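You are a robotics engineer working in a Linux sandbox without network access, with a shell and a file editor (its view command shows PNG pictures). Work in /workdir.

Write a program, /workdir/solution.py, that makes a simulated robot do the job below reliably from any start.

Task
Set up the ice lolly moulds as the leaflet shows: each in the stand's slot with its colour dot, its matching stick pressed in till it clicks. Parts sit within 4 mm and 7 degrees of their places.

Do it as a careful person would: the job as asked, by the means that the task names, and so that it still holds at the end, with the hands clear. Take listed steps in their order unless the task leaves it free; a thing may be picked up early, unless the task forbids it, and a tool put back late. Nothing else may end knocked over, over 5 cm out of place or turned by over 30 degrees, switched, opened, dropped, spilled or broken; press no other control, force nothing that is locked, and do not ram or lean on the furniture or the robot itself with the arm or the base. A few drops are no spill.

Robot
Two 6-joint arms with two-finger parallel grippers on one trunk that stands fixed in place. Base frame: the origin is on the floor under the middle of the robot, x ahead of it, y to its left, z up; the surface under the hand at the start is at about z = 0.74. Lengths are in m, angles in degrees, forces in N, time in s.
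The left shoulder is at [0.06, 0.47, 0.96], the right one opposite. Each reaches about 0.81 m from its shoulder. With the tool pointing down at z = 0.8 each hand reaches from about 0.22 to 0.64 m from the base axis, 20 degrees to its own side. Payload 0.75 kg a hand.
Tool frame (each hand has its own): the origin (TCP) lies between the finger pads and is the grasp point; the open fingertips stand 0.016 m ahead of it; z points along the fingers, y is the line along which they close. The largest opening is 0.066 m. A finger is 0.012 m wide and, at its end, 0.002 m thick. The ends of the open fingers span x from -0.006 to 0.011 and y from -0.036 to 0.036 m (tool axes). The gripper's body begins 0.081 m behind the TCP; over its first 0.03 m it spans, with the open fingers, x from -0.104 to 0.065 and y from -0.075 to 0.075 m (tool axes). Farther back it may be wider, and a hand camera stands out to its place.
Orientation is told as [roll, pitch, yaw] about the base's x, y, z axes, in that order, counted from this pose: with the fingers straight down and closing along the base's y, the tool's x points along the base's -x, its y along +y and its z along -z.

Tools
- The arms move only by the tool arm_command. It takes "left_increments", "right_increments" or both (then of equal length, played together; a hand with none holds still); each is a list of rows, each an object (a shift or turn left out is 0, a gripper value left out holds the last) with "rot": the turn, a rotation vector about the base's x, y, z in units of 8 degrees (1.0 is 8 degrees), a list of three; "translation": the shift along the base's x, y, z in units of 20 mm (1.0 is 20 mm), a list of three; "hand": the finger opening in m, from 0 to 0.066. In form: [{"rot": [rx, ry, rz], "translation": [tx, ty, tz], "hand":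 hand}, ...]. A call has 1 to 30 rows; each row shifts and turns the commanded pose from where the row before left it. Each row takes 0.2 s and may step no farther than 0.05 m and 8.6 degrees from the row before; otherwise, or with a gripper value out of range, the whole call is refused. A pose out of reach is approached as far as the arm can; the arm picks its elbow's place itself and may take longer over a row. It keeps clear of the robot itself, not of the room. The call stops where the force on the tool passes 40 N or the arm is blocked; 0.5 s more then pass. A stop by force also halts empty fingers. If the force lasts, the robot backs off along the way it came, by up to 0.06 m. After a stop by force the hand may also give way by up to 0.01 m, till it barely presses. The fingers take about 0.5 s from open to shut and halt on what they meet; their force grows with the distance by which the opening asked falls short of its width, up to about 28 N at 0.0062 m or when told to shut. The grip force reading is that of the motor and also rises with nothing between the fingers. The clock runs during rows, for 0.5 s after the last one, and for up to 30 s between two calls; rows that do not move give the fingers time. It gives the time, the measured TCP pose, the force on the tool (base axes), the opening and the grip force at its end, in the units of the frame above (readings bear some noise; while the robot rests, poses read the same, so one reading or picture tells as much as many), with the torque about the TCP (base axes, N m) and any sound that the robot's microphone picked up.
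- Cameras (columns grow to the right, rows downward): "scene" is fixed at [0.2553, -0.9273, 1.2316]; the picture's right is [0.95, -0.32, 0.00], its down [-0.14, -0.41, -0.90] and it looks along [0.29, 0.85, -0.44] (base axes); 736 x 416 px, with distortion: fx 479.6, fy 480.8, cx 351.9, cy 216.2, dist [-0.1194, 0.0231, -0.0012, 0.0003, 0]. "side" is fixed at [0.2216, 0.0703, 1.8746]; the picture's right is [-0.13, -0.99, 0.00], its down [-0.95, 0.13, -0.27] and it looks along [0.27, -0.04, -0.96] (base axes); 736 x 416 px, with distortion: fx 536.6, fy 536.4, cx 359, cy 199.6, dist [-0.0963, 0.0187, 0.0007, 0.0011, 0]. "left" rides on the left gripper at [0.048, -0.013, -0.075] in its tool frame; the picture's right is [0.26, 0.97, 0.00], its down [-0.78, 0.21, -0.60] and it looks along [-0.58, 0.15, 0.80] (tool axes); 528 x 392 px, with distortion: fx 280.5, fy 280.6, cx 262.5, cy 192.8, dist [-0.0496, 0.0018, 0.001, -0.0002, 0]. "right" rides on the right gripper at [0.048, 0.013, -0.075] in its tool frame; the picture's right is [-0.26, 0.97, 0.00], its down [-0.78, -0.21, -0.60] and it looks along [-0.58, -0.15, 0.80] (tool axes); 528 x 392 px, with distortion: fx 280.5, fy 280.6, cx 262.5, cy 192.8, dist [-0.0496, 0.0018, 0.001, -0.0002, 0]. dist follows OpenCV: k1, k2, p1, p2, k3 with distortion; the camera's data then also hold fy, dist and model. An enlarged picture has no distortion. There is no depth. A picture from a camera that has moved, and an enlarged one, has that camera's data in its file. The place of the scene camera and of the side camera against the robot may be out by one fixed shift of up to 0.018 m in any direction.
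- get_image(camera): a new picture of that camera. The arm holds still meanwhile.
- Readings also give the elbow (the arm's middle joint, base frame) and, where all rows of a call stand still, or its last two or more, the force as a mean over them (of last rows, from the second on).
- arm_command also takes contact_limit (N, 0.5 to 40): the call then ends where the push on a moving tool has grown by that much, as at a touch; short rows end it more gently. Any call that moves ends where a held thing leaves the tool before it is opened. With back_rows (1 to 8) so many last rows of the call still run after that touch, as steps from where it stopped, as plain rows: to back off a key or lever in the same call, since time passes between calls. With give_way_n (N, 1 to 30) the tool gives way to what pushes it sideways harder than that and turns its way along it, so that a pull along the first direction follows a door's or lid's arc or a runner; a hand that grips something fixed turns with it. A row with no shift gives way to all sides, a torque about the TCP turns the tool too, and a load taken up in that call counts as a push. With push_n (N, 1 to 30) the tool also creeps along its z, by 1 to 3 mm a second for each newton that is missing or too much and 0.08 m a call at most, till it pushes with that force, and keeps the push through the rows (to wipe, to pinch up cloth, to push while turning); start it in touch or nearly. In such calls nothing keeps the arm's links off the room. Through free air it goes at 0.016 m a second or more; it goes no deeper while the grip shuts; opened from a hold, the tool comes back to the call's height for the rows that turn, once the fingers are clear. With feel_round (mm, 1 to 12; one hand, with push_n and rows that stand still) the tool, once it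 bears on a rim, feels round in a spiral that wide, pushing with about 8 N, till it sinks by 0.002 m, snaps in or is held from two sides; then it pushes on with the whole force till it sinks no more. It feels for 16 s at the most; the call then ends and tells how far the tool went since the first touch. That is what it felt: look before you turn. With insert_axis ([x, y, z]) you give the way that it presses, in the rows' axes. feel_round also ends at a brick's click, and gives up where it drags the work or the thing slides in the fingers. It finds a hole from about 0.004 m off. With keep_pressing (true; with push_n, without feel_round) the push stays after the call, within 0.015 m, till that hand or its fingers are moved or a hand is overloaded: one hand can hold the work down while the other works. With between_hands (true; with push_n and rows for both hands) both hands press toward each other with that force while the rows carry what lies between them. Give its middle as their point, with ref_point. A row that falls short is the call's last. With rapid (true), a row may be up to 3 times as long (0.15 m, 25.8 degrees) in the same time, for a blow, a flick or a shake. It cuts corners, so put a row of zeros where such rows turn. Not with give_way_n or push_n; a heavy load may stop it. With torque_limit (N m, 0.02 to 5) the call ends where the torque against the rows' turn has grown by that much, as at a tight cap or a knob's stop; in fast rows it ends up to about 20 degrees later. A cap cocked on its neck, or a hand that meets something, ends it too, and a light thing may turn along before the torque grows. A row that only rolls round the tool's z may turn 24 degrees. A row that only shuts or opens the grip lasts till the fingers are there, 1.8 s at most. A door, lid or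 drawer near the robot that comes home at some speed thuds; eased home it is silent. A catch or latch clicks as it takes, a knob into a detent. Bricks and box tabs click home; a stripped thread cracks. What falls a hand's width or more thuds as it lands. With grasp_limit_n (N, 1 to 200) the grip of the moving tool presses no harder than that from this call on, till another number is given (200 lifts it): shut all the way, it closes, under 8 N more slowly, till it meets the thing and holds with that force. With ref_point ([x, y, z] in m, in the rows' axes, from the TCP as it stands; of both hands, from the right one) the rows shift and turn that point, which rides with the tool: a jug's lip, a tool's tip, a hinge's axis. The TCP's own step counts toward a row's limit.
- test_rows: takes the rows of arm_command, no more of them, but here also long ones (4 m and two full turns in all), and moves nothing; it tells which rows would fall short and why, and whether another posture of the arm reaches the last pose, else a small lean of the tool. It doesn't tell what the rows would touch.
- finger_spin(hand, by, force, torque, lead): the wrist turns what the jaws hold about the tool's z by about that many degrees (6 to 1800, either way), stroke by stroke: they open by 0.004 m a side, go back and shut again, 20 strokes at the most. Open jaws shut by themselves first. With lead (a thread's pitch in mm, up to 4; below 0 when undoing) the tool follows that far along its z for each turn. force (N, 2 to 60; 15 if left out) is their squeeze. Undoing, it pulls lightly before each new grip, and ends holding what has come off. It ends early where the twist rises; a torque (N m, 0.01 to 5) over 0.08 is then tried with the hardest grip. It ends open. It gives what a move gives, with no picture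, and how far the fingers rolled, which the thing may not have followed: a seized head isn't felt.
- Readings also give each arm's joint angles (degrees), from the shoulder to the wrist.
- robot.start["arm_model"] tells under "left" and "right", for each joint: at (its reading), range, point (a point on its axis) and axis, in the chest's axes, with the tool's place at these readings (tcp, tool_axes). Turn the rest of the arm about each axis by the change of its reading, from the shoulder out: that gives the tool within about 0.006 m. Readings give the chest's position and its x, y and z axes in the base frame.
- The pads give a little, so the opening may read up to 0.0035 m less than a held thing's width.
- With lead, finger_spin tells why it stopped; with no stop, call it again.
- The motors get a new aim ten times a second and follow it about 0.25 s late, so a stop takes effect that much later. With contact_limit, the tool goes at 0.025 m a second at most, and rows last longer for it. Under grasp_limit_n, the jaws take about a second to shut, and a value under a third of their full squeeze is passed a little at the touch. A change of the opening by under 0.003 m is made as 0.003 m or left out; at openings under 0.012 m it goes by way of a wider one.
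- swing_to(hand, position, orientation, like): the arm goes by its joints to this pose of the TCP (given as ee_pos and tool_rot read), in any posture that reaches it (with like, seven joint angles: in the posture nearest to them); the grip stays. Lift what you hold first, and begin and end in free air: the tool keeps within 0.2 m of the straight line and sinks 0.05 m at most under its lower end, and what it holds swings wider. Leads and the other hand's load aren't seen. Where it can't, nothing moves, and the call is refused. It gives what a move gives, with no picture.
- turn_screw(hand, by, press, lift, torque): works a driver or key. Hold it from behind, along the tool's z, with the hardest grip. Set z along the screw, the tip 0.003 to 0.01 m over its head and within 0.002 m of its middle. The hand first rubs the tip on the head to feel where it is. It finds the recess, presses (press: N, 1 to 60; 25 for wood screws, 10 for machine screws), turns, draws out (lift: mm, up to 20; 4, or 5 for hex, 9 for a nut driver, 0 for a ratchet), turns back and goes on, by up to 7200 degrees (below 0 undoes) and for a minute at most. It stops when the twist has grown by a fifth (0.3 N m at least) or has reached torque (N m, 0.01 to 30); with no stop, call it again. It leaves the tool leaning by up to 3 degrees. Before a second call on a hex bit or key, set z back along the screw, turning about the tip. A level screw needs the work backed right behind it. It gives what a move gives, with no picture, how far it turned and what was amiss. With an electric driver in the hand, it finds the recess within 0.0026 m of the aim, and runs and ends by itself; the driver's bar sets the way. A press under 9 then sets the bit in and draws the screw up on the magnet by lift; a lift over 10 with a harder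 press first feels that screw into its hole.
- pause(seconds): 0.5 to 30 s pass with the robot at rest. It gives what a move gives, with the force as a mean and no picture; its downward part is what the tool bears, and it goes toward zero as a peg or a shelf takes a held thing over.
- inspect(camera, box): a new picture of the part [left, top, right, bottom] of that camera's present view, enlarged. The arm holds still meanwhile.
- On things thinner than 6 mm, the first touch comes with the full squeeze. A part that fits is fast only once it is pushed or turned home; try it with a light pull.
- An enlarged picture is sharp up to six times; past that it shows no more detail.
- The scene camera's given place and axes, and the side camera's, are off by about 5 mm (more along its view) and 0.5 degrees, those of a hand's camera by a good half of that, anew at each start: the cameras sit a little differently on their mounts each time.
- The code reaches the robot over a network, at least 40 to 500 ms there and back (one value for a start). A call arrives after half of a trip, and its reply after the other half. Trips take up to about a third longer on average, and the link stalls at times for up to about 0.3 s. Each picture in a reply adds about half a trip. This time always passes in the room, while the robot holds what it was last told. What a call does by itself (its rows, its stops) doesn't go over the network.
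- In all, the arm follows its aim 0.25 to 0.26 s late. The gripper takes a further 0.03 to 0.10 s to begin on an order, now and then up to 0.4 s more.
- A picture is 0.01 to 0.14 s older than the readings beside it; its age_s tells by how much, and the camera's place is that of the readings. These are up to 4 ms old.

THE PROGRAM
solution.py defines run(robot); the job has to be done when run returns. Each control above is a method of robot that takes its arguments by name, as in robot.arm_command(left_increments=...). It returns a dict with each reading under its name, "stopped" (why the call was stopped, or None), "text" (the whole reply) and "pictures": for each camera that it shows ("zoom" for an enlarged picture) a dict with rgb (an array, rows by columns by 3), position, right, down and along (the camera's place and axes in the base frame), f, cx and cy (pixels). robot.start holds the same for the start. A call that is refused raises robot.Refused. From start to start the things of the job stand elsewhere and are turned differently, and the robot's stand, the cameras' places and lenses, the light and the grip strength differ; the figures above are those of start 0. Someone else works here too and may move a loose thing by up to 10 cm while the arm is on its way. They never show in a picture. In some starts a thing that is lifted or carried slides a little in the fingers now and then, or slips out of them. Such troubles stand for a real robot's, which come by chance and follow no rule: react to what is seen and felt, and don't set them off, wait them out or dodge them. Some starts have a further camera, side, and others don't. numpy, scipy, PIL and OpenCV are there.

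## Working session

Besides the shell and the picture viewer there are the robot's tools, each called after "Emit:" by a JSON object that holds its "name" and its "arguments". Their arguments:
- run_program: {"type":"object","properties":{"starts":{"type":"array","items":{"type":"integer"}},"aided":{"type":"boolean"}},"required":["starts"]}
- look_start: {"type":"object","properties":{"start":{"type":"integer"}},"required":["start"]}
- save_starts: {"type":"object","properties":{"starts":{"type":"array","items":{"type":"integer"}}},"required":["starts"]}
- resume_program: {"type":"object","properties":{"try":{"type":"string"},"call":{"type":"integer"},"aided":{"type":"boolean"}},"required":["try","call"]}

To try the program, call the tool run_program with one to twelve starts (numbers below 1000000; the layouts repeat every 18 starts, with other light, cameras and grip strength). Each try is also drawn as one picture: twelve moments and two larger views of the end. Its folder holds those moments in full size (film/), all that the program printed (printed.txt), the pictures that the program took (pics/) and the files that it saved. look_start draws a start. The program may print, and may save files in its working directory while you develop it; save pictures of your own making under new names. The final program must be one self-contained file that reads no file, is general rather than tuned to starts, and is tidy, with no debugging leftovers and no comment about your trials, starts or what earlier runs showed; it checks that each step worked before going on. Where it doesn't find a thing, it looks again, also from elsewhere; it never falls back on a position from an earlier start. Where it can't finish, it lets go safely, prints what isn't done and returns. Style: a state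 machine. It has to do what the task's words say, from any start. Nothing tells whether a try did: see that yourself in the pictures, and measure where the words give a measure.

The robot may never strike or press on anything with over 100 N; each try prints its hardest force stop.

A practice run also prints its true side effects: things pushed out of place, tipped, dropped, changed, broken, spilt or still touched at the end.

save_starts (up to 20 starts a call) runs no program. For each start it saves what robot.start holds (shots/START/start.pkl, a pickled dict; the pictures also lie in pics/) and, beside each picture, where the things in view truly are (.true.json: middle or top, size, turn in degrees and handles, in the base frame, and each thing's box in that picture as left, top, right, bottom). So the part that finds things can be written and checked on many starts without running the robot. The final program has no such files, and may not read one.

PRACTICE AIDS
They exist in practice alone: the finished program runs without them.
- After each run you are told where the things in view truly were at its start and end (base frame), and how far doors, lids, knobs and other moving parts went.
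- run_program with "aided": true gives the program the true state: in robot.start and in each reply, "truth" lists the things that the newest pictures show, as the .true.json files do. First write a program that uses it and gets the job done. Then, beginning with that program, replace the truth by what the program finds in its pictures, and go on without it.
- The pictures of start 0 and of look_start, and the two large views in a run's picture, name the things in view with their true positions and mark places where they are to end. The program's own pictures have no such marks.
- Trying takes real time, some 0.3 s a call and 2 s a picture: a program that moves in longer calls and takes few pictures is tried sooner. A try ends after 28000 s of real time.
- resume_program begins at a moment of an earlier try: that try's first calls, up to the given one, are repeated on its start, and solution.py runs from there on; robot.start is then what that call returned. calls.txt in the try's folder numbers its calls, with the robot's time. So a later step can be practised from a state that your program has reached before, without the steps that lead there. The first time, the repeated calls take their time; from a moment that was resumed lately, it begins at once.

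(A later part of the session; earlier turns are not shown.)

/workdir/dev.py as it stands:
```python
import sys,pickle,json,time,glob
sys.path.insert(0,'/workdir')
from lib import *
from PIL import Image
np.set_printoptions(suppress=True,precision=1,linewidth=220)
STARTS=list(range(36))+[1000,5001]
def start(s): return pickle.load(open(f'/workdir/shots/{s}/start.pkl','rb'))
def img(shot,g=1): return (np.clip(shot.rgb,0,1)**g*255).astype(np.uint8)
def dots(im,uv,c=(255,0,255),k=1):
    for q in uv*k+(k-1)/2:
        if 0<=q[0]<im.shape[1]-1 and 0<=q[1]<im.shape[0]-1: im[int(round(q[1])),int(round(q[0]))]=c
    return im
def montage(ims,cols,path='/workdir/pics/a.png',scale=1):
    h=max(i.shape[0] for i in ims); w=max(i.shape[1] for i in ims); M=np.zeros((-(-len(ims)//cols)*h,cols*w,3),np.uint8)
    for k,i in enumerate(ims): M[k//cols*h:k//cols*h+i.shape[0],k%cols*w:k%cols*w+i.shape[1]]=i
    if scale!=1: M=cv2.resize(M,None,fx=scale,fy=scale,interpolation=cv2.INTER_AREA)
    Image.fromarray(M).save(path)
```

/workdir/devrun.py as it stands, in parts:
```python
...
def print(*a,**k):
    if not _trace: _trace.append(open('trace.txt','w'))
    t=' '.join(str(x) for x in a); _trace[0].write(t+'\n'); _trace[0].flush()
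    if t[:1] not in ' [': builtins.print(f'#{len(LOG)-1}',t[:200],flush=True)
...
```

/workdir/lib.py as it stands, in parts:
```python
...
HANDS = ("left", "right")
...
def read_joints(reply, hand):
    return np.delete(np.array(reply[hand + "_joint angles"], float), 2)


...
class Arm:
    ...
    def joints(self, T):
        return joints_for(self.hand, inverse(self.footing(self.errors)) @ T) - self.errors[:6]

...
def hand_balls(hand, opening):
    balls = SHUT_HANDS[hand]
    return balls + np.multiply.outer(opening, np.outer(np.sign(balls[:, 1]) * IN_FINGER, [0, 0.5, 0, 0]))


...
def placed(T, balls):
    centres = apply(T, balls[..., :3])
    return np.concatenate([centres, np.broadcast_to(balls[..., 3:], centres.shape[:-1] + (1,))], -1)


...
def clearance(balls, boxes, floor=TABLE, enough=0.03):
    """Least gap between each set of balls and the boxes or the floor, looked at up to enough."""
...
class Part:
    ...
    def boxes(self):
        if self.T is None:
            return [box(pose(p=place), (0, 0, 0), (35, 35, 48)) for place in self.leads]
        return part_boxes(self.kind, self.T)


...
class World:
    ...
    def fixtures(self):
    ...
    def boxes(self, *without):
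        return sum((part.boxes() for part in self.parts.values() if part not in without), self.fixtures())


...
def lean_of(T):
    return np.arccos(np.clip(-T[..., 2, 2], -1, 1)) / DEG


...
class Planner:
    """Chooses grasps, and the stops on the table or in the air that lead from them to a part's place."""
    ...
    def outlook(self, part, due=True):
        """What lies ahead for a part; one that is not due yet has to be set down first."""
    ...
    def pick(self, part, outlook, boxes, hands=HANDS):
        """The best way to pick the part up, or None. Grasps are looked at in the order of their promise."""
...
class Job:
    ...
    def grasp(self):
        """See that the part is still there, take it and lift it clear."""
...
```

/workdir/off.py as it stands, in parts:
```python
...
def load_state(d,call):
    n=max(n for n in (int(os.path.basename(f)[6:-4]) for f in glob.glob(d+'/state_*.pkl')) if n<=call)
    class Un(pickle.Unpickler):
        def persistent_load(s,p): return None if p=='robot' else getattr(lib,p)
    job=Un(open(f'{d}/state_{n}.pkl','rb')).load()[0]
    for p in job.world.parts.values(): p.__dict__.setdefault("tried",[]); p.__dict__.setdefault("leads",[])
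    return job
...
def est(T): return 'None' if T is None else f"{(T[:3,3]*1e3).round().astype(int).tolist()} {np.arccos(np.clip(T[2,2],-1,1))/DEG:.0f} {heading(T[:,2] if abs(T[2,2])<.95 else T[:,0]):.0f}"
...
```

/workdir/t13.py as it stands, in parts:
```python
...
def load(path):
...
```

Emit:
{"name": "run_program", "arguments": {"starts": [208,209,210,211,212,213,214,215], "aided": true}}

```text
start 208: the program ran to its end; ended at 1118 s after 559 calls; force stops 0; side effects: none; picture: runs/037_start208/film.png
truly, at the start (base frame, m): lolly stand middle [0.46, 0.049, 0.762], turned -87.0 degrees; red lolly mould middle [0.608, 0.522, 0.777], turned 144.0 degrees; orange lolly mould middle [0.469, 0.501, 0.754], turned 143.0 degrees; yellow lolly mould middle [0.346, 0.239, 0.777], turned -17.0 degrees; green lolly mould middle [0.605, 0.358, 0.785], turned -127.0 degrees; blue lolly mould middle [0.379, 0.293, 0.754], turned -38.0 degrees; purple lolly mould middle [0.646, 0.204, 0.777], turned 162.0 degrees; red lolly stick middle [0.44, -0.192, 0.768], turned -72.0 degrees; orange lolly stick middle [0.683, -0.311, 0.76], turned -58.0 degrees; yellow lolly stick middle [0.617, -0.072, 0.76], turned -38.0 degrees; green lolly stick middle [0.387, -0.087, 0.759], turned 36.0 degrees; blue lolly stick middle [0.442, -0.379, 0.759], turned 107.0 degrees; purple lolly stick middle [0.518, -0.393, 0.76], turned 166.0 degrees; grey drainer middle [0.526, -0.247, 0.771], turned -87.0 degrees; square white board middle [0.545, 0.35, 0.744], turned -90.0 degrees
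truly, at the end (base frame, m): lolly stand middle [0.46, 0.049, 0.762], turned -87.0 degrees; red lolly mould middle [0.457, 0.126, 0.784], turned 93.0 degrees; orange lolly mould middle [0.468, -0.08, 0.784], turned -87.0 degrees; yellow lolly mould middle [0.462, 0.023, 0.784], turned 94.0 degrees; green lolly mould middle [0.453, 0.179, 0.784], turned -86.0 degrees; blue lolly mould middle [0.459, 0.075, 0.784], turned 93.0 degrees; purple lolly mould middle [0.464, -0.028, 0.784], turned 93.0 degrees; red lolly stick middle [0.457, 0.126, 0.817], turned 93.0 degrees; orange lolly stick middle [0.468, -0.08, 0.817], turned 94.0 degrees; yellow lolly stick middle [0.462, 0.023, 0.817], turned 94.0 degrees; green lolly stick middle [0.453, 0.179, 0.817], turned -87.0 degrees; blue lolly stick middle [0.459, 0.075, 0.817], turned 94.0 degrees; purple lolly stick middle [0.464, -0.028, 0.817], turned -86.0 degrees; folded orange t-shirt middle [0.501, -0.524, 0.771], turned -86.0 degrees; folded grey t-shirt middle [0.513, -0.517, 0.75], turned -88.0 degrees; square white board middle [0.545, 0.35, 0.744], turned -90.0 degrees
truly, parts that move: white cake box right side turns from 90 (shut) to 0 (open) degrees: -0 at the start, -0 to -0 on the way, -0 at the end; white cake box right front ear turns from 90 (shut) to 0 (open) degrees: -0 at the start, -0 to -0 on the way, -0 at the end; white cake box right lid wing turns from 90 (shut) to 0 (open) degrees: 0 at the start, 0 to 0 on the way, 0 at the end; white cake box right back ear turns from 90 (shut) to 0 (open) degrees: 0 at the start, 0 to 0 on the way, 0 at the end
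#559 All six moulds and sticks are in place.
#559 END 1280s gm 0/0 rm 1/0 bm 0/0 ym 1/0 pm 1/0 om 1/0 gs 1/0 rs 1/0 bs 1/0 ys 1/0 ps 1/0 os 2/0

start 209: the program ran to its end; ended at 1145 s after 608 calls; force stops 0; side effects: none; picture: runs/037_start209/film.png
truly, at the start (base frame, m): lolly stand middle [0.47, -0.045, 0.762], turned -91.0 degrees; red lolly mould middle [0.34, 0.273, 0.777], turned 139.0 degrees; orange lolly mould middle [0.469, 0.228, 0.785], turned 166.0 degrees; yellow lolly mould middle [0.499, 0.351, 0.785], turned 139.0 degrees; green lolly mould middle [0.78, 0.233, 0.777], turned -131.0 degrees; blue lolly mould middle [0.605, 0.112, 0.777], turned -90.0 degrees; purple lolly mould middle [0.703, 0.338, 0.777], turned 170.0 degrees; red lolly stick middle [0.36, -0.364, 0.76], turned -164.0 degrees; orange lolly stick middle [0.374, -0.222, 0.76], turned 16.0 degrees; yellow lolly stick middle [0.648, -0.284, 0.764], turned 66.0 degrees; green lolly stick middle [0.597, -0.482, 0.76], turned -129.0 degrees; blue lolly stick middle [0.554, -0.182, 0.76], turned 66.0 degrees; purple lolly stick middle [0.64, -0.382, 0.759], turned 179.0 degrees; grey drainer middle [0.513, -0.346, 0.771], turned -91.0 degrees; square white board middle [0.536, 0.269, 0.744], turned -86.0 degrees; lolly leaflet middle [0.788, -0.084, 0.873], turned -86.0 degrees
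truly, at the end (base frame, m): lolly stand middle [0.471, -0.047, 0.762], turned -91.0 degrees; red lolly mould middle [0.472, 0.032, 0.784], turned 89.0 degrees; orange lolly mould middle [0.469, -0.177, 0.784], turned 89.0 degrees; yellow lolly mould middle [0.471, -0.072, 0.784], turned 89.0 degrees; green lolly mould middle [0.473, 0.082, 0.784], turned -91.0 degrees; blue lolly mould middle [0.472, -0.02, 0.784], turned -90.0 degrees; purple lolly mould middle [0.469, -0.125, 0.784], turned 89.0 degrees; red lolly stick middle [0.472, 0.032, 0.817], turned 90.0 degrees; orange lolly stick middle [0.469, -0.177, 0.817], turned -90.0 degrees; yellow lolly stick middle [0.471, -0.072, 0.817], turned -92.0 degrees; green lolly stick middle [0.473, 0.082, 0.817], turned 89.0 degrees; blue lolly stick middle [0.472, -0.02, 0.817], turned -91.0 degrees; purple lolly stick middle [0.469, -0.125, 0.817], turned 90.0 degrees; grey drainer middle [0.513, -0.346, 0.771], turned -91.0 degrees; white cake box right side middle [0.368, 0.599, 0.741], turned to -0.0 degrees (shut 90.0, open 0.0); white cake box right front ear middle [0.261, 0.599, 0.741], turned to -0.0 degrees (shut 90.0, open 0.0)
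truly, parts that move: white cake box right lid wing turns from 90 (shut) to 0 (open) degrees: 0 at the start, 0 to 0 on the way, 0 at the end; white cake box right side turns from 90 (shut) to 0 (open) degrees: -0 at the start, -0 to -0 on the way, -0 at the end; white cake box right front ear turns from 90 (shut) to 0 (open) degrees: -0 at the start, -0 to -0 on the way, -0 at the end; white cake box right back ear turns from 90 (shut) to 0 (open) degrees: 0 at the start, 0 to 0 on the way, 0 at the end
#608 All six moulds and sticks are in place.
#608 END 1327s gm 1/0 rm 1/0 bm 1/0 ym 1/0 pm 1/0 om 0/0 gs 1/0 rs 1/0 bs 1/0 ys 1/0 ps 1/0 os 1/0

start 210: the program ran to its end; ended at 1572 s after 839 calls; force stops 0; side effects: none; picture: runs/037_start210/film.png
truly, at the start (base frame, m): lolly stand middle [0.551, 0.01, 0.762], turned -90.0 degrees; red lolly mould middle [0.626, 0.394, 0.785], turned 108.0 degrees; orange lolly mould middle [0.429, 0.328, 0.754], turned -6.0 degrees; yellow lolly mould middle [0.533, 0.335, 0.785], turned -87.0 degrees; green lolly mould middle [0.524, 0.273, 0.785], turned -24.0 degrees; blue lolly mould middle [0.751, 0.326, 0.754], turned 170.0 degrees; purple lolly mould middle [0.593, 0.217, 0.785], turned -7.0 degrees; red lolly stick middle [0.457, -0.384, 0.76], turned -175.0 degrees; orange lolly stick middle [0.453, -0.071, 0.76], turned -34.0 degrees; yellow lolly stick middle [0.447, -0.195, 0.76], turned 50.0 degrees; green lolly stick middle [0.704, -0.128, 0.76], turned -170.0 degrees; blue lolly stick middle [0.692, -0.345, 0.768], turned -159.0 degrees; purple lolly stick middle [0.454, -0.285, 0.76], turned 137.0 degrees; square white board middle [0.576, 0.32, 0.744], turned -96.0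 degrees; grey drainer middle [0.589, -0.3, 0.771], turned -89.0 degrees
truly, at the end (base frame, m): lolly stand middle [0.553, 0.011, 0.762], turned -90.0 degrees; red lolly mould middle [0.554, 0.089, 0.784], turned 90.0 degrees; orange lolly mould middle [0.554, -0.119, 0.784], turned -90.0 degrees; yellow lolly mould middle [0.554, -0.014, 0.784], turned -90.0 degrees; green lolly mould middle [0.553, 0.141, 0.784], turned -90.0 degrees; blue lolly mould middle [0.554, 0.037, 0.784], turned 90.0 degrees; purple lolly mould middle [0.552, -0.067, 0.784], turned -90.0 degrees; red lolly stick middle [0.554, 0.089, 0.817], turned 90.0 degrees; orange lolly stick middle [0.554, -0.119, 0.817], turned 90.0 degrees; yellow lolly stick middle [0.554, -0.014, 0.817], turned 90.0 degrees; green lolly stick middle [0.704, -0.128, 0.76], turned -170.0 degrees; blue lolly stick middle [0.554, 0.037, 0.817], turned 90.0 degrees; purple lolly stick middle [0.552, -0.067, 0.817], turned -90.0 degrees; white cake box right front ear middle [0.311, 0.649, 0.741], turned to -0.0 degrees (shut 90.0, open 0.0); square white board middle [0.576, 0.32, 0.744], turned -96.0 degrees; folded orange t-shirt middle [0.555, -0.575, 0.771], turned -89.0 degrees
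truly, parts that move: white cake box right front ear turns from 90 (shut) to 0 (open) degrees: -0 at the start, -0 to -0 on the way, -0 at the end; white cake box right side turns from 90 (shut) to 0 (open) degrees: -0 at the start, -0 to -0 on the way, -0 at the end; white cake box right back ear turns from 90 (shut) to 0 (open) degrees: 0 at the start, 0 to 0 on the way, 0 at the end; white cake box right lid wing turns from 90 (shut) to 0 (open) degrees: 0 at the start, 0 to 0 on the way, 0 at the end
#279 orange mould, approach: it does not lie as expected
#384 red stick, hand_over: it lies badly for the other hand
#464 green stick, choose: there is no way to take it
#500 green stick, choose: there is no way to take it
#538 green stick, choose: there is no way to take it
#575 green stick, choose: there is no way to take it
#612 green stick, choose: there is no way to take it
#649 green stick, choose: there is no way to take it
#686 green stick, choose: there is no way to take it
#839 Not done: green stick
#839 END 1689s gm 0/0 rm 1/0 bm 1/0 ym 1/0 pm 1/0 om 1/0 gs 314/109 rs 1/0 bs 1/0 ys 1/0 ps 1/0 os 1/0

start 211: the program ran to its end; ended at 1203 s after 640 calls; force stops 0; side effects: none; picture: runs/037_start211/film.png
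truly, at the start (base frame, m): lolly stand middle [0.474, 0.049, 0.762], turned -95.0 degrees; red lolly mould middle [0.36, 0.436, 0.754], turned 9.0 degrees; orange lolly mould middle [0.699, 0.437, 0.777], turned 10.0 degrees; yellow lolly mould middle [0.51, 0.252, 0.785], turned -90.0 degrees; green lolly mould middle [0.605, 0.254, 0.785], turned 112.0 degrees; blue lolly mould middle [0.553, 0.541, 0.777], turned 29.0 degrees; purple lolly mould middle [0.445, 0.286, 0.785], turned -141.0 degrees; red lolly stick middle [0.648, -0.361, 0.76], turned 50.0 degrees; orange lolly stick middle [0.644, -0.235, 0.759], turned -24.0 degrees; yellow lolly stick middle [0.413, -0.382, 0.759], turned 112.0 degrees; green lolly stick middle [0.377, -0.252, 0.76], turned 126.0 degrees; blue lolly stick middle [0.615, 0.036, 0.76], turned -15.0 degrees; purple lolly stick middle [0.579, -0.073, 0.76], turned 115.0 degrees; square white board middle [0.534, 0.356, 0.744], turned -93.0 degrees; lolly leaflet middle [0.776, 0.066, 0.873], turned -93.0 degrees; grey drainer middle [0.51, -0.259, 0.771], turned -94.0 degrees
truly, at the end (base frame, m): lolly stand middle [0.474, 0.049, 0.762], turned -95.0 degrees; red lolly mould middle [0.481, 0.126, 0.784], turned 85.0 degrees; orange lolly mould middle [0.463, -0.08, 0.784], turned -95.0 degrees; yellow lolly mould middle [0.471, 0.023, 0.784], turned 85.0 degrees; green lolly mould middle [0.486, 0.178, 0.784], turned 85.0 degrees; blue lolly mould middle [0.477, 0.074, 0.784], turned -95.0 degrees; purple lolly mould middle [0.466, -0.029, 0.784], turned -94.0 degrees; red lolly stick middle [0.481, 0.126, 0.817], turned -95.0 degrees; orange lolly stick middle [0.463, -0.08, 0.817], turned -96.0 degrees; yellow lolly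 stick middle [0.471, 0.023, 0.817], turned -95.0 degrees; green lolly stick middle [0.486, 0.178, 0.817], turned -95.0 degrees; blue lolly stick middle [0.477, 0.074, 0.817], turned 85.0 degrees; purple lolly stick middle [0.466, -0.029, 0.817], turned -95.0 degrees; folded orange t-shirt middle [0.451, -0.53, 0.771], turned -93.0 degrees; folded grey t-shirt middle [0.461, -0.53, 0.75], turned -95.0 degrees; grey drainer middle [0.51, -0.259, 0.771], turned -94.0 degrees
truly, parts that move: white cake box right side turns from 90 (shut) to 0 (open) degrees: -0 at the start, -0 to -0 on the way, -0 at the end; white cake box right front ear turns from 90 (shut) to 0 (open) degrees: -0 at the start, -0 to -0 on the way, -0 at the end; white cake box right lid wing turns from 90 (shut) to 0 (open) degrees: 0 at the start, 0 to 0 on the way, 0 at the end; white cake box right back ear turns from 90 (shut) to 0 (open) degrees: 0 at the start, 0 to 0 on the way, 0 at the end
#640 All six moulds and sticks are in place.
#640 END 1374s gm 1/0 rm 1/0 bm 1/0 ym 1/0 pm 1/0 om 1/0 gs 1/0 rs 1/0 bs 1/0 ys 1/0 ps 1/0 os 1/0

start 212: the program ran to its end; ended at 1370 s after 785 calls; force stops 0; side effects: none; picture: runs/037_start212/film.png
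truly, at the start (base frame, m): lolly stand middle [0.47, 0.104, 0.762], turned -89.0 degrees; red lolly mould middle [0.496, 0.537, 0.777], turned -108.0 degrees; orange lolly mould middle [0.598, 0.251, 0.777], turned 135.0 degrees; yellow lolly mould middle [0.627, 0.569, 0.777], turned -70.0 degrees; green lolly mould middle [0.645, 0.491, 0.785], turned -25.0 degrees; blue lolly mould middle [0.375, 0.516, 0.754], turned -6.0 degrees; purple lolly mould middle [0.473, 0.363, 0.785], turned 178.0 degrees; red lolly stick middle [0.547, -0.353, 0.759], turned 145.0 degrees; orange lolly stick middle [0.365, -0.001, 0.76], turned 153.0 degrees; yellow lolly stick middle [0.434, -0.294, 0.768], turned -71.0 degrees; green lolly stick middle [0.678, -0.235, 0.76], turned -39.0 degrees; blue lolly stick middle [0.596, 0.009, 0.76], turned -137.0 degrees; purple lolly stick middle [0.616, -0.368, 0.76], turned -97.0 degrees; grey drainer middle [0.54, -0.213, 0.771], turned -93.0 degrees; square white board middle [0.545, 0.4, 0.744], turned -90.0 degrees
truly, at the end (base frame, m): lolly stand middle [0.47, 0.104, 0.762], turned -89.0 degrees; red lolly mould middle [0.469, 0.182, 0.784], turned 90.0 degrees; orange lolly mould middle [0.471, -0.026, 0.784], turned 91.0 degrees; yellow lolly mould middle [0.471, 0.077, 0.784], turned -89.0 degrees; green lolly mould middle [0.47, 0.234, 0.784], turned -89.0 degrees; blue lolly mould middle [0.47, 0.129, 0.784], turned 90.0 degrees; purple lolly mould middle [0.47, 0.027, 0.784], turned 91.0 degrees; red lolly stick middle [0.469, 0.182, 0.817], turned -89.0 degrees; orange lolly stick middle [0.471, -0.026, 0.817], turned 92.0 degrees; yellow lolly stick middle [0.471, 0.077, 0.817], turned 91.0 degrees; green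 lolly stick middle [0.47, 0.234, 0.817], turned 91.0 degrees; blue lolly stick middle [0.47, 0.129, 0.817], turned -90.0 degrees; purple lolly stick middle [0.47, 0.027, 0.817], turned 91.0 degrees; folded orange t-shirt middle [0.487, -0.485, 0.771], turned -91.0 degrees; folded grey t-shirt middle [0.498, -0.484, 0.75], turned -94.0 degrees; square white board middle [0.545, 0.4, 0.744], turned -90.0 degrees
truly, parts that move: white cake box right lid wing turns from 90 (shut) to 0 (open) degrees: 0 at the start, 0 to 0 on the way, 0 at the end; white cake box right back ear turns from 90 (shut) to 0 (open) degrees: 0 at the start, 0 to 0 on the way, 0 at the end; white cake box right side turns from 90 (shut) to 0 (open) degrees: -0 at the start, -0 to -0 on the way, -0 at the end; white cake box right front ear turns from 90 (shut) to 0 (open) degrees: -0 at the start, -0 to -0 on the way, -0 at the end
#250 green stick, grasp: stopped in row 6 (right hand): the held thing left the tool; the commanded pose is now the measured one
#460 blue stick, set_down: it has shifted in the fingers
#785 All six moulds and sticks are in place.
#785 END 1526s gm 2/0 rm 0/0 bm 1/0 ym 1/0 pm 2/0 om 1/0 gs 2/0 rs 1/0 bs 1/0 ys 1/0 ps 2/0 os 1/0

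start 213: the program ran to its end; ended at 966 s after 596 calls; force stops 0; side effects: none; picture: runs/037_start213/film.png
truly, at the start (base frame, m): lolly stand middle [0.478, 0.106, 0.762], turned -92.0 degrees; red lolly mould middle [0.403, 0.495, 0.777], turned -49.0 degrees; orange lolly mould middle [0.615, 0.474, 0.785], turned -176.0 degrees; yellow lolly mould middle [0.357, 0.323, 0.777], turned -139.0 degrees; green lolly mould middle [0.734, 0.552, 0.777], turned -133.0 degrees; blue lolly mould middle [0.476, 0.323, 0.785], turned 100.0 degrees; purple lolly mould middle [0.534, 0.502, 0.785], turned -160.0 degrees; red lolly stick middle [0.392, -0.176, 0.76], turned 95.0 degrees; orange lolly stick middle [0.673, -0.303, 0.759], turned -156.0 degrees; yellow lolly stick middle [0.413, -0.314, 0.76], turned 96.0 degrees; green lolly stick middle [0.68, -0.182, 0.76], turned -8.0 degrees; blue lolly stick middle [0.612, 0.124, 0.76], turned 37.0 degrees; purple lolly stick middle [0.523, -0.351, 0.77], turned -177.0 degrees; square white board middle [0.545, 0.4, 0.744], turned -90.0 degrees; grey drainer middle [0.537, -0.201, 0.771], turned -93.0 degrees; lolly leaflet middle [0.794, 0.108, 0.873], turned -82.0 degrees
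truly, at the end (base frame, m): lolly stand middle [0.478, 0.106, 0.762], turned -93.0 degrees; red lolly mould middle [0.482, 0.183, 0.784], turned -93.0 degrees; orange lolly mould middle [0.473, -0.025, 0.784], turned 87.0 degrees; yellow lolly mould middle [0.476, 0.081, 0.784], turned 87.0 degrees; green lolly mould middle [0.483, 0.236, 0.784], turned 88.0 degrees; blue lolly mould middle [0.479, 0.132, 0.784], turned 87.0 degrees; purple lolly mould middle [0.475, 0.028, 0.784], turned 88.0 degrees; red lolly stick middle [0.482, 0.183, 0.817], turned -92.0 degrees; orange lolly stick middle [0.473, -0.025, 0.817], turned -93.0 degrees; yellow lolly stick middle [0.476, 0.081, 0.817], turned 88.0 degrees; green lolly stick middle [0.483, 0.236, 0.817], turned -93.0 degrees; blue lolly stick middle [0.479, 0.132, 0.817], turned -93.0 degrees; purple lolly stick middle [0.475, 0.028, 0.817], turned -92.0 degrees; folded orange t-shirt middle [0.505, -0.475, 0.771], turned -89.0 degrees; folded grey t-shirt middle [0.515, -0.471, 0.75], turned -91.0 degrees; square white board middle [0.545, 0.4, 0.744], turned -90.0 degrees
truly, parts that move: white cake box right lid wing turns from 90 (shut) to 0 (open) degrees: 0 at the start, 0 to 0 on the way, 0 at the end; white cake box right back ear turns from 90 (shut) to 0 (open) degrees: 0 at the start, 0 to 0 on the way, 0 at the end; white cake box lid flap turns from 90 (shut) to 0 (open) degrees: 0 at the start, 0 to 0 on the way, 0 at the end; white cake box right side turns from 90 (shut) to 0 (open) degrees: -0 at the start, -0 to -0 on the way, -0 at the end
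#416 purple stick, approach: it does not lie as expected
#596 All six moulds and sticks are in place.
#596 END 1158s gm 2/0 rm 1/0 bm 0/0 ym 1/0 pm 1/0 om 2/0 gs 2/0 rs 1/0 bs 1/0 ys 1/0 ps 1/0 os 2/0

start 214: the program ran to its end; ended at 1228 s after 608 calls; force stops 0; side effects: none; picture: runs/037_start214/film.png
truly, at the start (base frame, m): lolly stand middle [0.483, -0.042, 0.762], turned -90.0 degrees; red lolly mould middle [0.549, 0.184, 0.785], turned -55.0 degrees; orange lolly mould middle [0.413, 0.175, 0.777], turned 156.0 degrees; yellow lolly mould middle [0.303, 0.157, 0.777], turned 111.0 degrees; green lolly mould middle [0.378, 0.378, 0.777], turned -99.0 degrees; blue lolly mould middle [0.492, 0.255, 0.785], turned 97.0 degrees; purple lolly mould middle [0.716, 0.344, 0.777], turned -150.0 degrees; red lolly stick middle [0.679, -0.459, 0.76], turned 12.0 degrees; orange lolly stick middle [0.377, -0.157, 0.76], turned 167.0 degrees; yellow lolly stick middle [0.677, -0.353, 0.76], turned -36.0 degrees; green lolly stick middle [0.491, -0.5, 0.76], turned 160.0 degrees; blue lolly stick middle [0.398, -0.428, 0.76], turned -152.0 degrees; purple lolly stick middle [0.415, -0.313, 0.759], turned 14.0 degrees; grey drainer middle [0.545, -0.35, 0.771], turned -90.0 degrees
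truly, at the end (base frame, m): lolly stand middle [0.485, -0.042, 0.762], turned -90.0 degrees; red lolly mould middle [0.484, 0.035, 0.784], turned -90.0 degrees; orange lolly mould middle [0.486, -0.173, 0.784], turned 91.0 degrees; yellow lolly mould middle [0.485, -0.068, 0.784], turned 90.0 degrees; green lolly mould middle [0.484, 0.089, 0.784], turned -90.0 degrees; blue lolly mould middle [0.485, -0.017, 0.784], turned 91.0 degrees; purple lolly mould middle [0.486, -0.121, 0.784], turned 90.0 degrees; red lolly stick middle [0.484, 0.035, 0.817], turned 90.0 degrees; orange lolly stick middle [0.486, -0.173, 0.817], turned 91.0 degrees; yellow lolly stick middle [0.485, -0.068, 0.817], turned -91.0 degrees; green lolly stick middle [0.484, 0.089, 0.817], turned -90.0 degrees; blue lolly stick middle [0.485, -0.017, 0.817], turned -89.0 degrees; purple lolly stick middle [0.486, -0.121, 0.817], turned -89.0 degrees; grey drainer middle [0.545, -0.35, 0.771], turned -90.0 degrees; white cake box right side middle [0.368, 0.599, 0.741], turned to -0.0 degrees (shut 90.0, open 0.0); white cake box right front ear middle [0.261, 0.599, 0.741], turned to -0.0 degrees (shut 90.0, open 0.0)
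truly, parts that move: white cake box right lid wing turns from 90 (shut) to 0 (open) degrees: 0 at the start, 0 to 0 on the way, 0 at the end; white cake box right back ear turns from 90 (shut) to 0 (open) degrees: 0 at the start, 0 to 0 on the way, 0 at the end; white cake box right side turns from 90 (shut) to 0 (open) degrees: -0 at the start, -0 to -0 on the way, -0 at the end; white cake box right front ear turns from 90 (shut) to 0 (open) degrees: -0 at the start, -0 to -0 on the way, -0 at the end
#608 All six moulds and sticks are in place.
#608 END 1356s gm 1/0 rm 1/0 bm 1/0 ym 0/0 pm 1/0 om 1/0 gs 1/0 rs 1/0 bs 1/0 ys 0/0 ps 1/0 os 1/0

start 215: the program ran to its end; ended at 904 s after 533 calls; force stops 0; side effects: none; picture: runs/037_start215/film.png
truly, at the start (base frame, m): lolly stand middle [0.502, 0.105, 0.762], turned -96.0 degrees; red lolly mould middle [0.378, 0.306, 0.777], turned 180.0 degrees; orange lolly mould middle [0.462, 0.326, 0.785], turned -123.0 degrees; yellow lolly mould middle [0.511, 0.469, 0.785], turned 67.0 degrees; green lolly mould middle [0.666, 0.554, 0.777], turned 48.0 degrees; blue lolly mould middle [0.651, 0.353, 0.785], turned -81.0 degrees; purple lolly mould middle [0.309, 0.38, 0.777], turned 66.0 degrees; red lolly stick middle [0.41, -0.257, 0.768], turned -10.0 degrees; orange lolly stick middle [0.602, -0.193, 0.768], turned 102.0 degrees; yellow lolly stick middle [0.486, -0.334, 0.76], turned -177.0 degrees; green lolly stick middle [0.368, -0.145, 0.76], turned 87.0 degrees; blue lolly stick middle [0.397, 0.006, 0.76], turned -91.0 degrees; purple lolly stick middle [0.593, 0.053, 0.76], turned -1.0 degrees; grey drainer middle [0.51, -0.195, 0.771], turned -89.0 degrees; square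 white board middle [0.545, 0.4, 0.744], turned -90.0 degrees
truly, at the end (base frame, m): lolly stand middle [0.502, 0.105, 0.762], turned -96.0 degrees; red lolly mould middle [0.51, 0.182, 0.784], turned 84.0 degrees; orange lolly mould middle [0.489, -0.025, 0.784], turned -96.0 degrees; yellow lolly mould middle [0.499, 0.078, 0.784], turned -96.0 degrees; green lolly mould middle [0.515, 0.235, 0.784], turned 84.0 degrees; blue lolly mould middle [0.505, 0.13, 0.784], turned -96.0 degrees; purple lolly mould middle [0.494, 0.027, 0.784], turned 83.0 degrees; red lolly stick middle [0.51, 0.182, 0.817], turned -96.0 degrees; orange lolly stick middle [0.489, -0.025, 0.817], turned -98.0 degrees; yellow lolly stick middle [0.499, 0.078, 0.817], turned -95.0 degrees; green lolly stick middle [0.515, 0.235, 0.817], turned -96.0 degrees; blue lolly stick middle [0.505, 0.13, 0.817], turned 85.0 degrees; purple lolly stick middle [0.494, 0.027, 0.817], turned 83.0 degrees; folded orange t-shirt middle [0.473, -0.47, 0.771], turned -88.0 degrees; folded grey t-shirt middle [0.483, -0.465, 0.75], turned -91.0 degrees; square white board middle [0.545, 0.4, 0.744], turned -90.0 degrees
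truly, parts that move: white cake box right lid wing turns from 90 (shut) to 0 (open) degrees: 0 at the start, 0 to 0 on the way, 0 at the end; white cake box right back ear turns from 90 (shut) to 0 (open) degrees: 0 at the start, 0 to 0 on the way, 0 at the end
#533 All six moulds and sticks are in place.
#533 END 1113s gm 1/0 rm 1/0 bm 1/0 ym 1/0 pm 0/0 om 1/0 gs 1/0 rs 1/0 bs 1/0 ys 1/0 ps 1/0 os 1/0
```

```bash
cd /workdir; cat off.py; ls runs/037_start210/*.pkl | tr '\n' ' '; grep -n "errands\|green stick" runs/037_start210/trace.txt | cut -c1-200 | head -30
```

```text
from dev import *
import lib,os
def load_run(d):
    d=glob.glob(f'/workdir/runs/{d}*')[0]; LOG,C=pickle.load(open(d+'/log.pkl','rb')); return d,LOG,C
def load_state(d,call):
    n=max(n for n in (int(os.path.basename(f)[6:-4]) for f in glob.glob(d+'/state_*.pkl')) if n<=call)
    class Un(pickle.Unpickler):
        def persistent_load(s,p): return None if p=='robot' else getattr(lib,p)
    job=Un(open(f'{d}/state_{n}.pkl','rb')).load()[0]
    for p in job.world.parts.values(): p.__dict__.setdefault("tried",[]); p.__dict__.setdefault("leads",[])
    return job
def shot_at(job,LOG,i):
    h=LOG[i][1]['camera']; arm=job.arms[h]; arm.take(next(r for n,k,r in LOG[i::-1] if h+'_ee_pos' in r)); return arm.look(LOG[i][2]['pictures'][h])
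def truth_at(LOG,i,name):
    return next((t for n,k,r in LOG[i::-1] for t in r.get('truth',[]) if t['name']==name),None)
def est(T): return 'None' if T is None else f"{(T[:3,3]*1e3).round().astype(int).tolist()} {np.arccos(np.clip(T[2,2],-1,1))/DEG:.0f} {heading(T[:,2] if abs(T[2,2])<.95 else T[:,0]):.0f}"
def overlay(sh,items=(),mask=None,label=''):
    im=img(sh).copy()
    if mask is not None: im[mask]=im[mask]//2+np.uint8([0,100,100])
    for kind,T in items:
        for p in lines_of(sh,kind,T)[:,3:5]: cv2.circle(im,tuple(np.round(p).astype(int).tolist()),1,(0,255,255),-1)
    cv2.putText(im,label,(3,14),0,.5,(255,0,255),1); return im
runs/037_start210/log.pkl runs/037_start210/state_106.pkl runs/037_start210/state_123.pkl runs/037_start210/state_140.pkl runs/037_start210/state_166.pkl runs/037_start210/state_182.pkl runs/037_start210/state_215.pkl runs/037_start210/state_232.pkl runs/037_start210/state_259.pkl runs/037_start210/state_276.pkl runs/037_start210/state_280.pkl runs/037_start210/state_317.pkl runs/037_start210/state_367.pkl runs/037_start210/state_421.pkl runs/037_start210/state_44.pkl runs/037_start210/state_464.pkl runs/037_start210/state_465.pkl runs/037_start210/state_500.pkl runs/037_start210/state_501.pkl runs/037_start210/state_538.pkl runs/037_start210/state_539.pkl runs/037_start210/state_575.pkl runs/037_start210/state_576.pkl runs/037_start210/state_612.pkl runs/037_start210/state_613.pkl runs/037_start210/state_649.pkl runs/037_start210/state_650.pkl runs/037_start210/state_686.pkl runs/037_start210/state_687.pkl runs/037_start210/state_703.pkl runs/037_start210/state_74.pkl runs/037_start210/state_749.pkl runs/037_start210/state_781.pkl runs/037_start210/state_824.pkl 2:   errands [] stand [557, 18, 784] 0 -90 drainer [598, -292, 802] 0 0
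287:green stick, choose: there is no way to take it
289:[465 1035s] choose after green stick None true [704, -128, 760] 109 -170
291:     study green stick [ 712. -119.  759.] True [712, -118, 761] 109 6 true [704, -128, 760] 109 -170 # 500
292:[500 1097s] choose after green stick [712, -118, 761] 109 6 true [704, -128, 760] 109 -170
293:green stick, choose: there is no way to take it
295:[501 1104s] choose after green stick None true [704, -128, 760] 109 -170
297:     study green stick [ 712. -119.  759.] True [712, -119, 761] 109 5 true [704, -128, 760] 109 -170 # 538
298:[538 1167s] choose after green stick [712, -119, 761] 109 5 true [704, -128, 760] 109 -170
299:green stick, choose: there is no way to take it
301:[539 1175s] choose after green stick None true [704, -128, 760] 109 -170
303:     study green stick [ 712. -119.  759.] True [712, -118, 761] 109 5 true [704, -128, 760] 109 -170 # 575
304:[575 1235s] choose after green stick [712, -118, 761] 109 5 true [704, -128, 760] 109 -170
305:green stick, choose: there is no way to take it
307:[576 1242s] choose after green stick None true [704, -128, 760] 109 -170
309:     study green stick [ 713. -119.  759.] True [712, -118, 761] 109 8 true [704, -128, 760] 109 -170 # 612
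310:[612 1301s] choose after green stick [712, -118, 761] 109 8 true [704, -128, 760] 109 -170
311:green stick, choose: there is no way to take it
313:[613 1308s] choose after green stick None true [704, -128, 760] 109 -170
315:     study green stick [ 713. -118.  759.] True [712, -118, 761] 109 7 true [704, -128, 760] 109 -170 # 649
316:[649 1369s] choose after green stick [712, -118, 761] 109 7 true [704, -128, 760] 109 -170
317:green stick, choose: there is no way to take it
319:[650 1378s] choose after green stick None true [704, -128, 760] 109 -170
321:     study green stick [ 713. -118.  759.] True [712, -118, 761] 109 4 true [704, -128, 760] 109 -170 # 686
322:[686 1434s] choose after green stick [712, -118, 761] 109 4 true [704, -128, 760] 109 -170
323:green stick, choose: there is no way to take it
325:[687 1442s] choose after green stick None true [704, -128, 760] 109 -170
463:Not done: green stick
```

View /workdir/runs/037_start210/film.png

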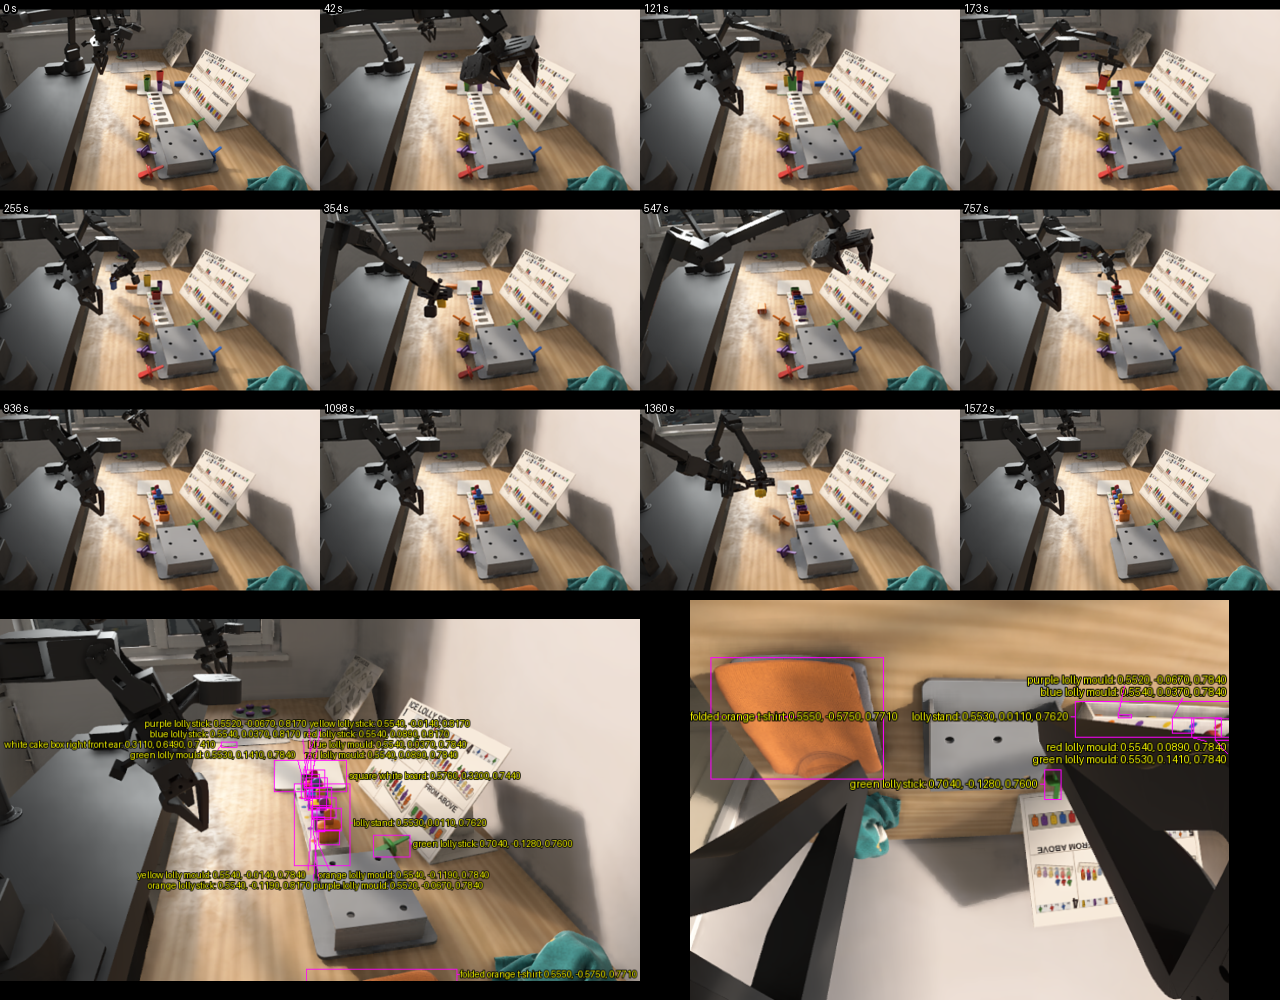

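```bash
cd /workdir; cat > t51.py <<'E'
from off import *
import time
d=glob.glob(f'/workdir/runs/{sys.argv[1]}*')[0]
for call in map(int,sys.argv[3:]):
    job=load_state(d,call); w=job.world; P=job.planner=Planner(w,job.arms); part=w.parts['stick',sys.argv[2]]
    print('call',call,est(part.T),'leaflet',est(w.leaflet),'drainer',est(w.drainer),'stand',est(w.stand),'heaps',len(w.heaps))
    o=P.outlook(part); print({h:float(o.holding[h].min().round(1)) for h in HANDS})
    def show(name,boxes):
        t=time.time(); r=P.pick(part,o,boxes)
        print(name,r and (round(r.cost,1),r.arm.hand,r.grasp.feature,round(float(r.grasp.cost),1),est(r.T),'lean',lean_of(r.T).round(),r.arm.joints(r.T).round(),'gap',(clearance(placed(r.T,hand_balls(r.arm.hand,r.opening)),boxes,0)*1e3).round()),f'{time.time()-t:.1f}s')
    show('all',w.boxes(part)); show('none',[])
    for n in ('leaflet','drainer'):
        keep=getattr(w,n); setattr(w,n,None); show('no '+n,w.boxes(part)); setattr(w,n,keep)
    show('fixtures',w.fixtures())
E
python t51.py 037_start210 green 44 317 500; cat parts/20_arm_model.py
```

```text
call 44 [712, -118, 760] 108 -170 leaflet [754, 28, 740] 0 9 drainer [598, -292, 802] 0 0 stand [557, 18, 784] 0 -90 heaps 3
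{'left': 0.8, 'right': 1.6}
all (np.float64(32.6), 'right', np.str_('handle'), 5.6, '[677, -126, 759] 140 31', 'lean', np.float64(40.0), array([29., 67., 44., -0., 32.,  0.]), 'gap', np.float64(-5.0)) 1.5s
none (np.float64(14.6), 'right', np.str_('handle'), 0.0, '[682, -123, 761] 132 9', 'lean', np.float64(48.0), array([ 35.,  68.,  46., -47.,  30.,  61.]), 'gap', np.float64(30.0)) 0.4s
no leaflet (np.float64(32.6), 'right', np.str_('handle'), 5.6, '[677, -126, 759] 140 31', 'lean', np.float64(40.0), array([29., 67., 44., -0., 32.,  0.]), 'gap', np.float64(-5.0)) 1.5s
no drainer (np.float64(21.2), 'right', np.str_('handle'), 5.2, '[684, -126, 761] 132 39', 'lean', np.float64(48.0), array([ 26.,  66.,  50.,  27.,  22., -24.]), 'gap', np.float64(3.0)) 1.4s
fixtures (np.float64(32.6), 'right', np.str_('handle'), 5.6, '[677, -126, 759] 140 31', 'lean', np.float64(40.0), array([29., 67., 44., -0., 32.,  0.]), 'gap', np.float64(-5.0)) 0.7s
call 317 [712, -118, 760] 108 -170 leaflet [754, 28, 740] 0 9 drainer [598, -292, 802] 0 0 stand [557, 19, 784] 0 -89 heaps 2
{'left': 0.8, 'right': 1.6}
all (np.float64(32.7), 'right', np.str_('handle'), 5.6, '[677, -126, 759] 140 31', 'lean', np.float64(40.0), array([29., 67., 44., -0., 32.,  0.]), 'gap', np.float64(-5.0)) 1.6s
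none (np.float64(14.6), 'right', np.str_('handle'), 0.0, '[682, -123, 761] 132 9', 'lean', np.float64(48.0), array([ 35.,  68.,  46., -47.,  30.,  61.]), 'gap', np.float64(30.0)) 0.4s
no leaflet (np.float64(32.7), 'right', np.str_('handle'), 5.6, '[677, -126, 759] 140 31', 'lean', np.float64(40.0), array([29., 67., 44., -0., 32.,  0.]), 'gap', np.float64(-5.0)) 1.6s
no drainer (np.float64(20.6), 'right', np.str_('handle'), 5.2, '[684, -126, 761] 137 40', 'lean', np.float64(43.0), array([ 27.,  68.,  43.,  17.,  31., -15.]), 'gap', np.float64(5.0)) 1.5s
fixtures (np.float64(32.7), 'right', np.str_('handle'), 5.6, '[677, -126, 759] 140 31', 'lean', np.float64(40.0), array([29., 67., 44., -0., 32.,  0.]), 'gap', np.float64(-5.0)) 0.8s
call 500 [712, -118, 761] 109 -170 leaflet [754, 28, 740] 0 9 drainer [598, -290, 802] 0 0 stand [558, 19, 784] 0 -89 heaps 2
{'left': 0.8, 'right': 1.6}
all None 1.8s
none (np.float64(14.8), 'right', np.str_('handle'), 0.0, '[683, -123, 761] 131 9', 'lean', np.float64(49.0), array([ 35.,  68.,  46., -49.,  30.,  62.]), 'gap', np.float64(30.0)) 0.4s
no leaflet None 1.8s
no drainer (np.float64(23.9), 'right', np.str_('handle'), 3.8, '[685, -127, 761] 134 44', 'lean', np.float64(46.0), array([ 25.,  68.,  46.,  28.,  29., -14.]), 'gap', np.float64(-1.0)) 1.4s
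fixtures None 0.9s


# ---------------------------------------------------------------- the arms' build

UPPER_ARM, UPPER_ARM_BEND = np.hypot(0.30, 0.06), np.arctan2(0.06, 0.30) / DEG
FOREARM, TOOL_LENGTH = 0.30, 0.1997
JOINT_GIVE = np.array([0.13, 0.22, 0.13, 0.75, 0.65, 0.0])  # degrees per N m
POINTING_DOWN = np.diag([-1.0, 1, -1])
WRIST_TO_TOOL = about(1, 90)
WIDE_OPEN = 0.066


def shoulder(hand):
    return np.array([0.06, 0.47 * SIDE[hand], 0.96])


def aim(azimuth, lean, roll=0):
    """Tool leaning from straight down toward the azimuth; at roll 0 the camera is on its under side."""
    return about(2, azimuth) @ about(1, -np.asarray(lean)) @ POINTING_DOWN @ about(2, roll)


def links(hand, q):
    """Elbow, wrist, tool pose and the six joint axes for joint angles q (degrees, may be a stack)."""
    q, sign = np.moveaxis(np.asarray(q, float), -1, 0), -SIDE[hand]
    swivel = about(2, sign * q[0])
    elbow = shoulder(hand) + (swivel @ about(1, q[1] + UPPER_ARM_BEND))[..., 2] * UPPER_ARM
    forearm = swivel @ about(1, q[1] + q[2] - 90)
    wrist = elbow + forearm[..., 0] * FOREARM
    rolled = forearm @ about(0, sign * q[3])
    R = rolled @ about(1, q[4]) @ about(0, sign * q[5]) @ WRIST_TO_TOOL
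    axes = (sign * swivel[..., 2], swivel[..., 1], swivel[..., 1], sign * forearm[..., 0], rolled[..., 1],
            sign * R[..., 2])
    return elbow, wrist, pose(R, wrist + TOOL_LENGTH * R[..., 2]), axes


def tool_pose(hand, q):
    return links(hand, q)[2]


def joints_for(hand, T, bend=1):
    """Joint angles for tool poses with the wrist bent the given way; NaN where out of reach."""
    sign = -SIDE[hand]
    wrist = T[..., :3, 3] - TOOL_LENGTH * T[..., :3, 2] - shoulder(hand)
    reach = np.linalg.norm(wrist, axis=-1)
    swivel, rise = heading(wrist), np.arcsin(wrist[..., 2] / reach) / DEG
    with np.errstate(invalid="ignore"):
        at_shoulder = np.arccos((UPPER_ARM ** 2 + reach ** 2 - FOREARM ** 2) / (2 * UPPER_ARM * reach)) / DEG
        at_wrist = np.arccos((FOREARM ** 2 + reach ** 2 - UPPER_ARM ** 2) / (2 * FOREARM * reach)) / DEG
    forearm = about(2, swivel) @ about(1, at_wrist - rise)
    M = np.swapaxes(forearm, -1, -2) @ T[..., :3, :3] @ WRIST_TO_TOOL.T
    return np.stack([sign * swivel, 90 - rise - at_shoulder - UPPER_ARM_BEND,
                     at_shoulder + at_wrist + UPPER_ARM_BEND,
                     sign * np.arctan2(bend * M[..., 1, 0], -bend * M[..., 2, 0]) / DEG,
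                     bend * np.arccos(np.clip(M[..., 0, 0], -1, 1)) / DEG,
                     sign * np.arctan2(bend * M[..., 0, 1], bend * M[..., 0, 2]) / DEG], -1)


def joints_near(hand, T, q):
    options = [joints_for(hand, T, bend) for bend in (1, -1)]
    return min(options, key=lambda option: np.abs(option - q).max())


def joint_load(hand, q, weights):
    """Torque (N m) on each joint from downward forces: (newtons, last joint that bears it, where it acts)."""
    elbow, wrist, _, axes = links(hand, q)
    origins = (shoulder(hand), shoulder(hand), elbow, wrist, wrist, wrist)
    return np.stack([sum((np.cross(centre - origins[j], -force * UP) * axes[j]).sum(-1)
                         for force, last, centre in weights if last >= j) for j in range(6)], -1)


def gravity_load(hand, q):
    elbow, wrist, tool, _ = links(hand, q)
    return joint_load(hand, q, ((7.85, 1, 0.3 * shoulder(hand) + 0.7 * elbow), (5.9, 2, 0.45 * elbow + 0.55 * wrist),
                                (8.8, 5, wrist + tool[..., :3, :3] @ [-0.008, 0, 0.09])))


def friction_band(hand, q):
    """Middle and half width (degrees) of the band by which each joint may trail its command."""
    load = gravity_load(hand, q)
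    return (np.array([0, -0.2, -0.3, 0, 0, 0]) - load * [0, 0.162, 0, 0.5, 0.4, 0],
            np.array([0.17, 0.5, 0.5, 0.18, 0.24, 0.22]) + np.abs(load) * [0, 0.096, 0, 0.3, 0, 0])


def read_pose(reply, hand):
    turn = Rotation.from_euler("xyz", reply[hand + "_tool_rot"], degrees=True).as_matrix()
    return pose(turn @ POINTING_DOWN, reply[hand + "_ee_pos"])


def read_joints(reply, hand):
    return np.delete(np.array(reply[hand + "_joint angles"], float), 2)
```

```bash
cd /workdir; python - <<'E'
import pickle
s=pickle.load(open('shots/0/start.pkl','rb'))
for h in ('left','right'):
    m=s['arm_model'][h]; print(type(m), m.keys() if isinstance(m,dict) else '')
    for j in (m['joints'] if isinstance(m,dict) and 'joints' in m else m): print(j)
E
python - <<'E'
from off import *
mx=np.full(6,-999.);mn=-mx
for d in sorted(glob.glob('/workdir/runs/037*'))[:4]:
    LOG,C=pickle.load(open(d+'/log.pkl','rb'))
    for n,k,r in LOG:
        for h in HANDS:
            if h+'_joint angles' in r: q=read_joints(r,h); mx=np.maximum(mx,q); mn=np.minimum(mn,q)
print(mn,mx)
E
```

```text
<class 'dict'> dict_keys(['at', 'range', 'point', 'axis', 'slides', 'tcp', 'tool_axes'])
at
range
point
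axis
slides
tcp
tool_axes
<class 'dict'> dict_keys(['at', 'range', 'point', 'axis', 'slides', 'tcp', 'tool_axes'])
at
range
point
axis
slides
tcp
tool_axes
[ -31.7  -44.    26.5 -107.6   14.6 -164.9] [ 85.7  69.5 148.4 129.8 103.6 161.9]
```

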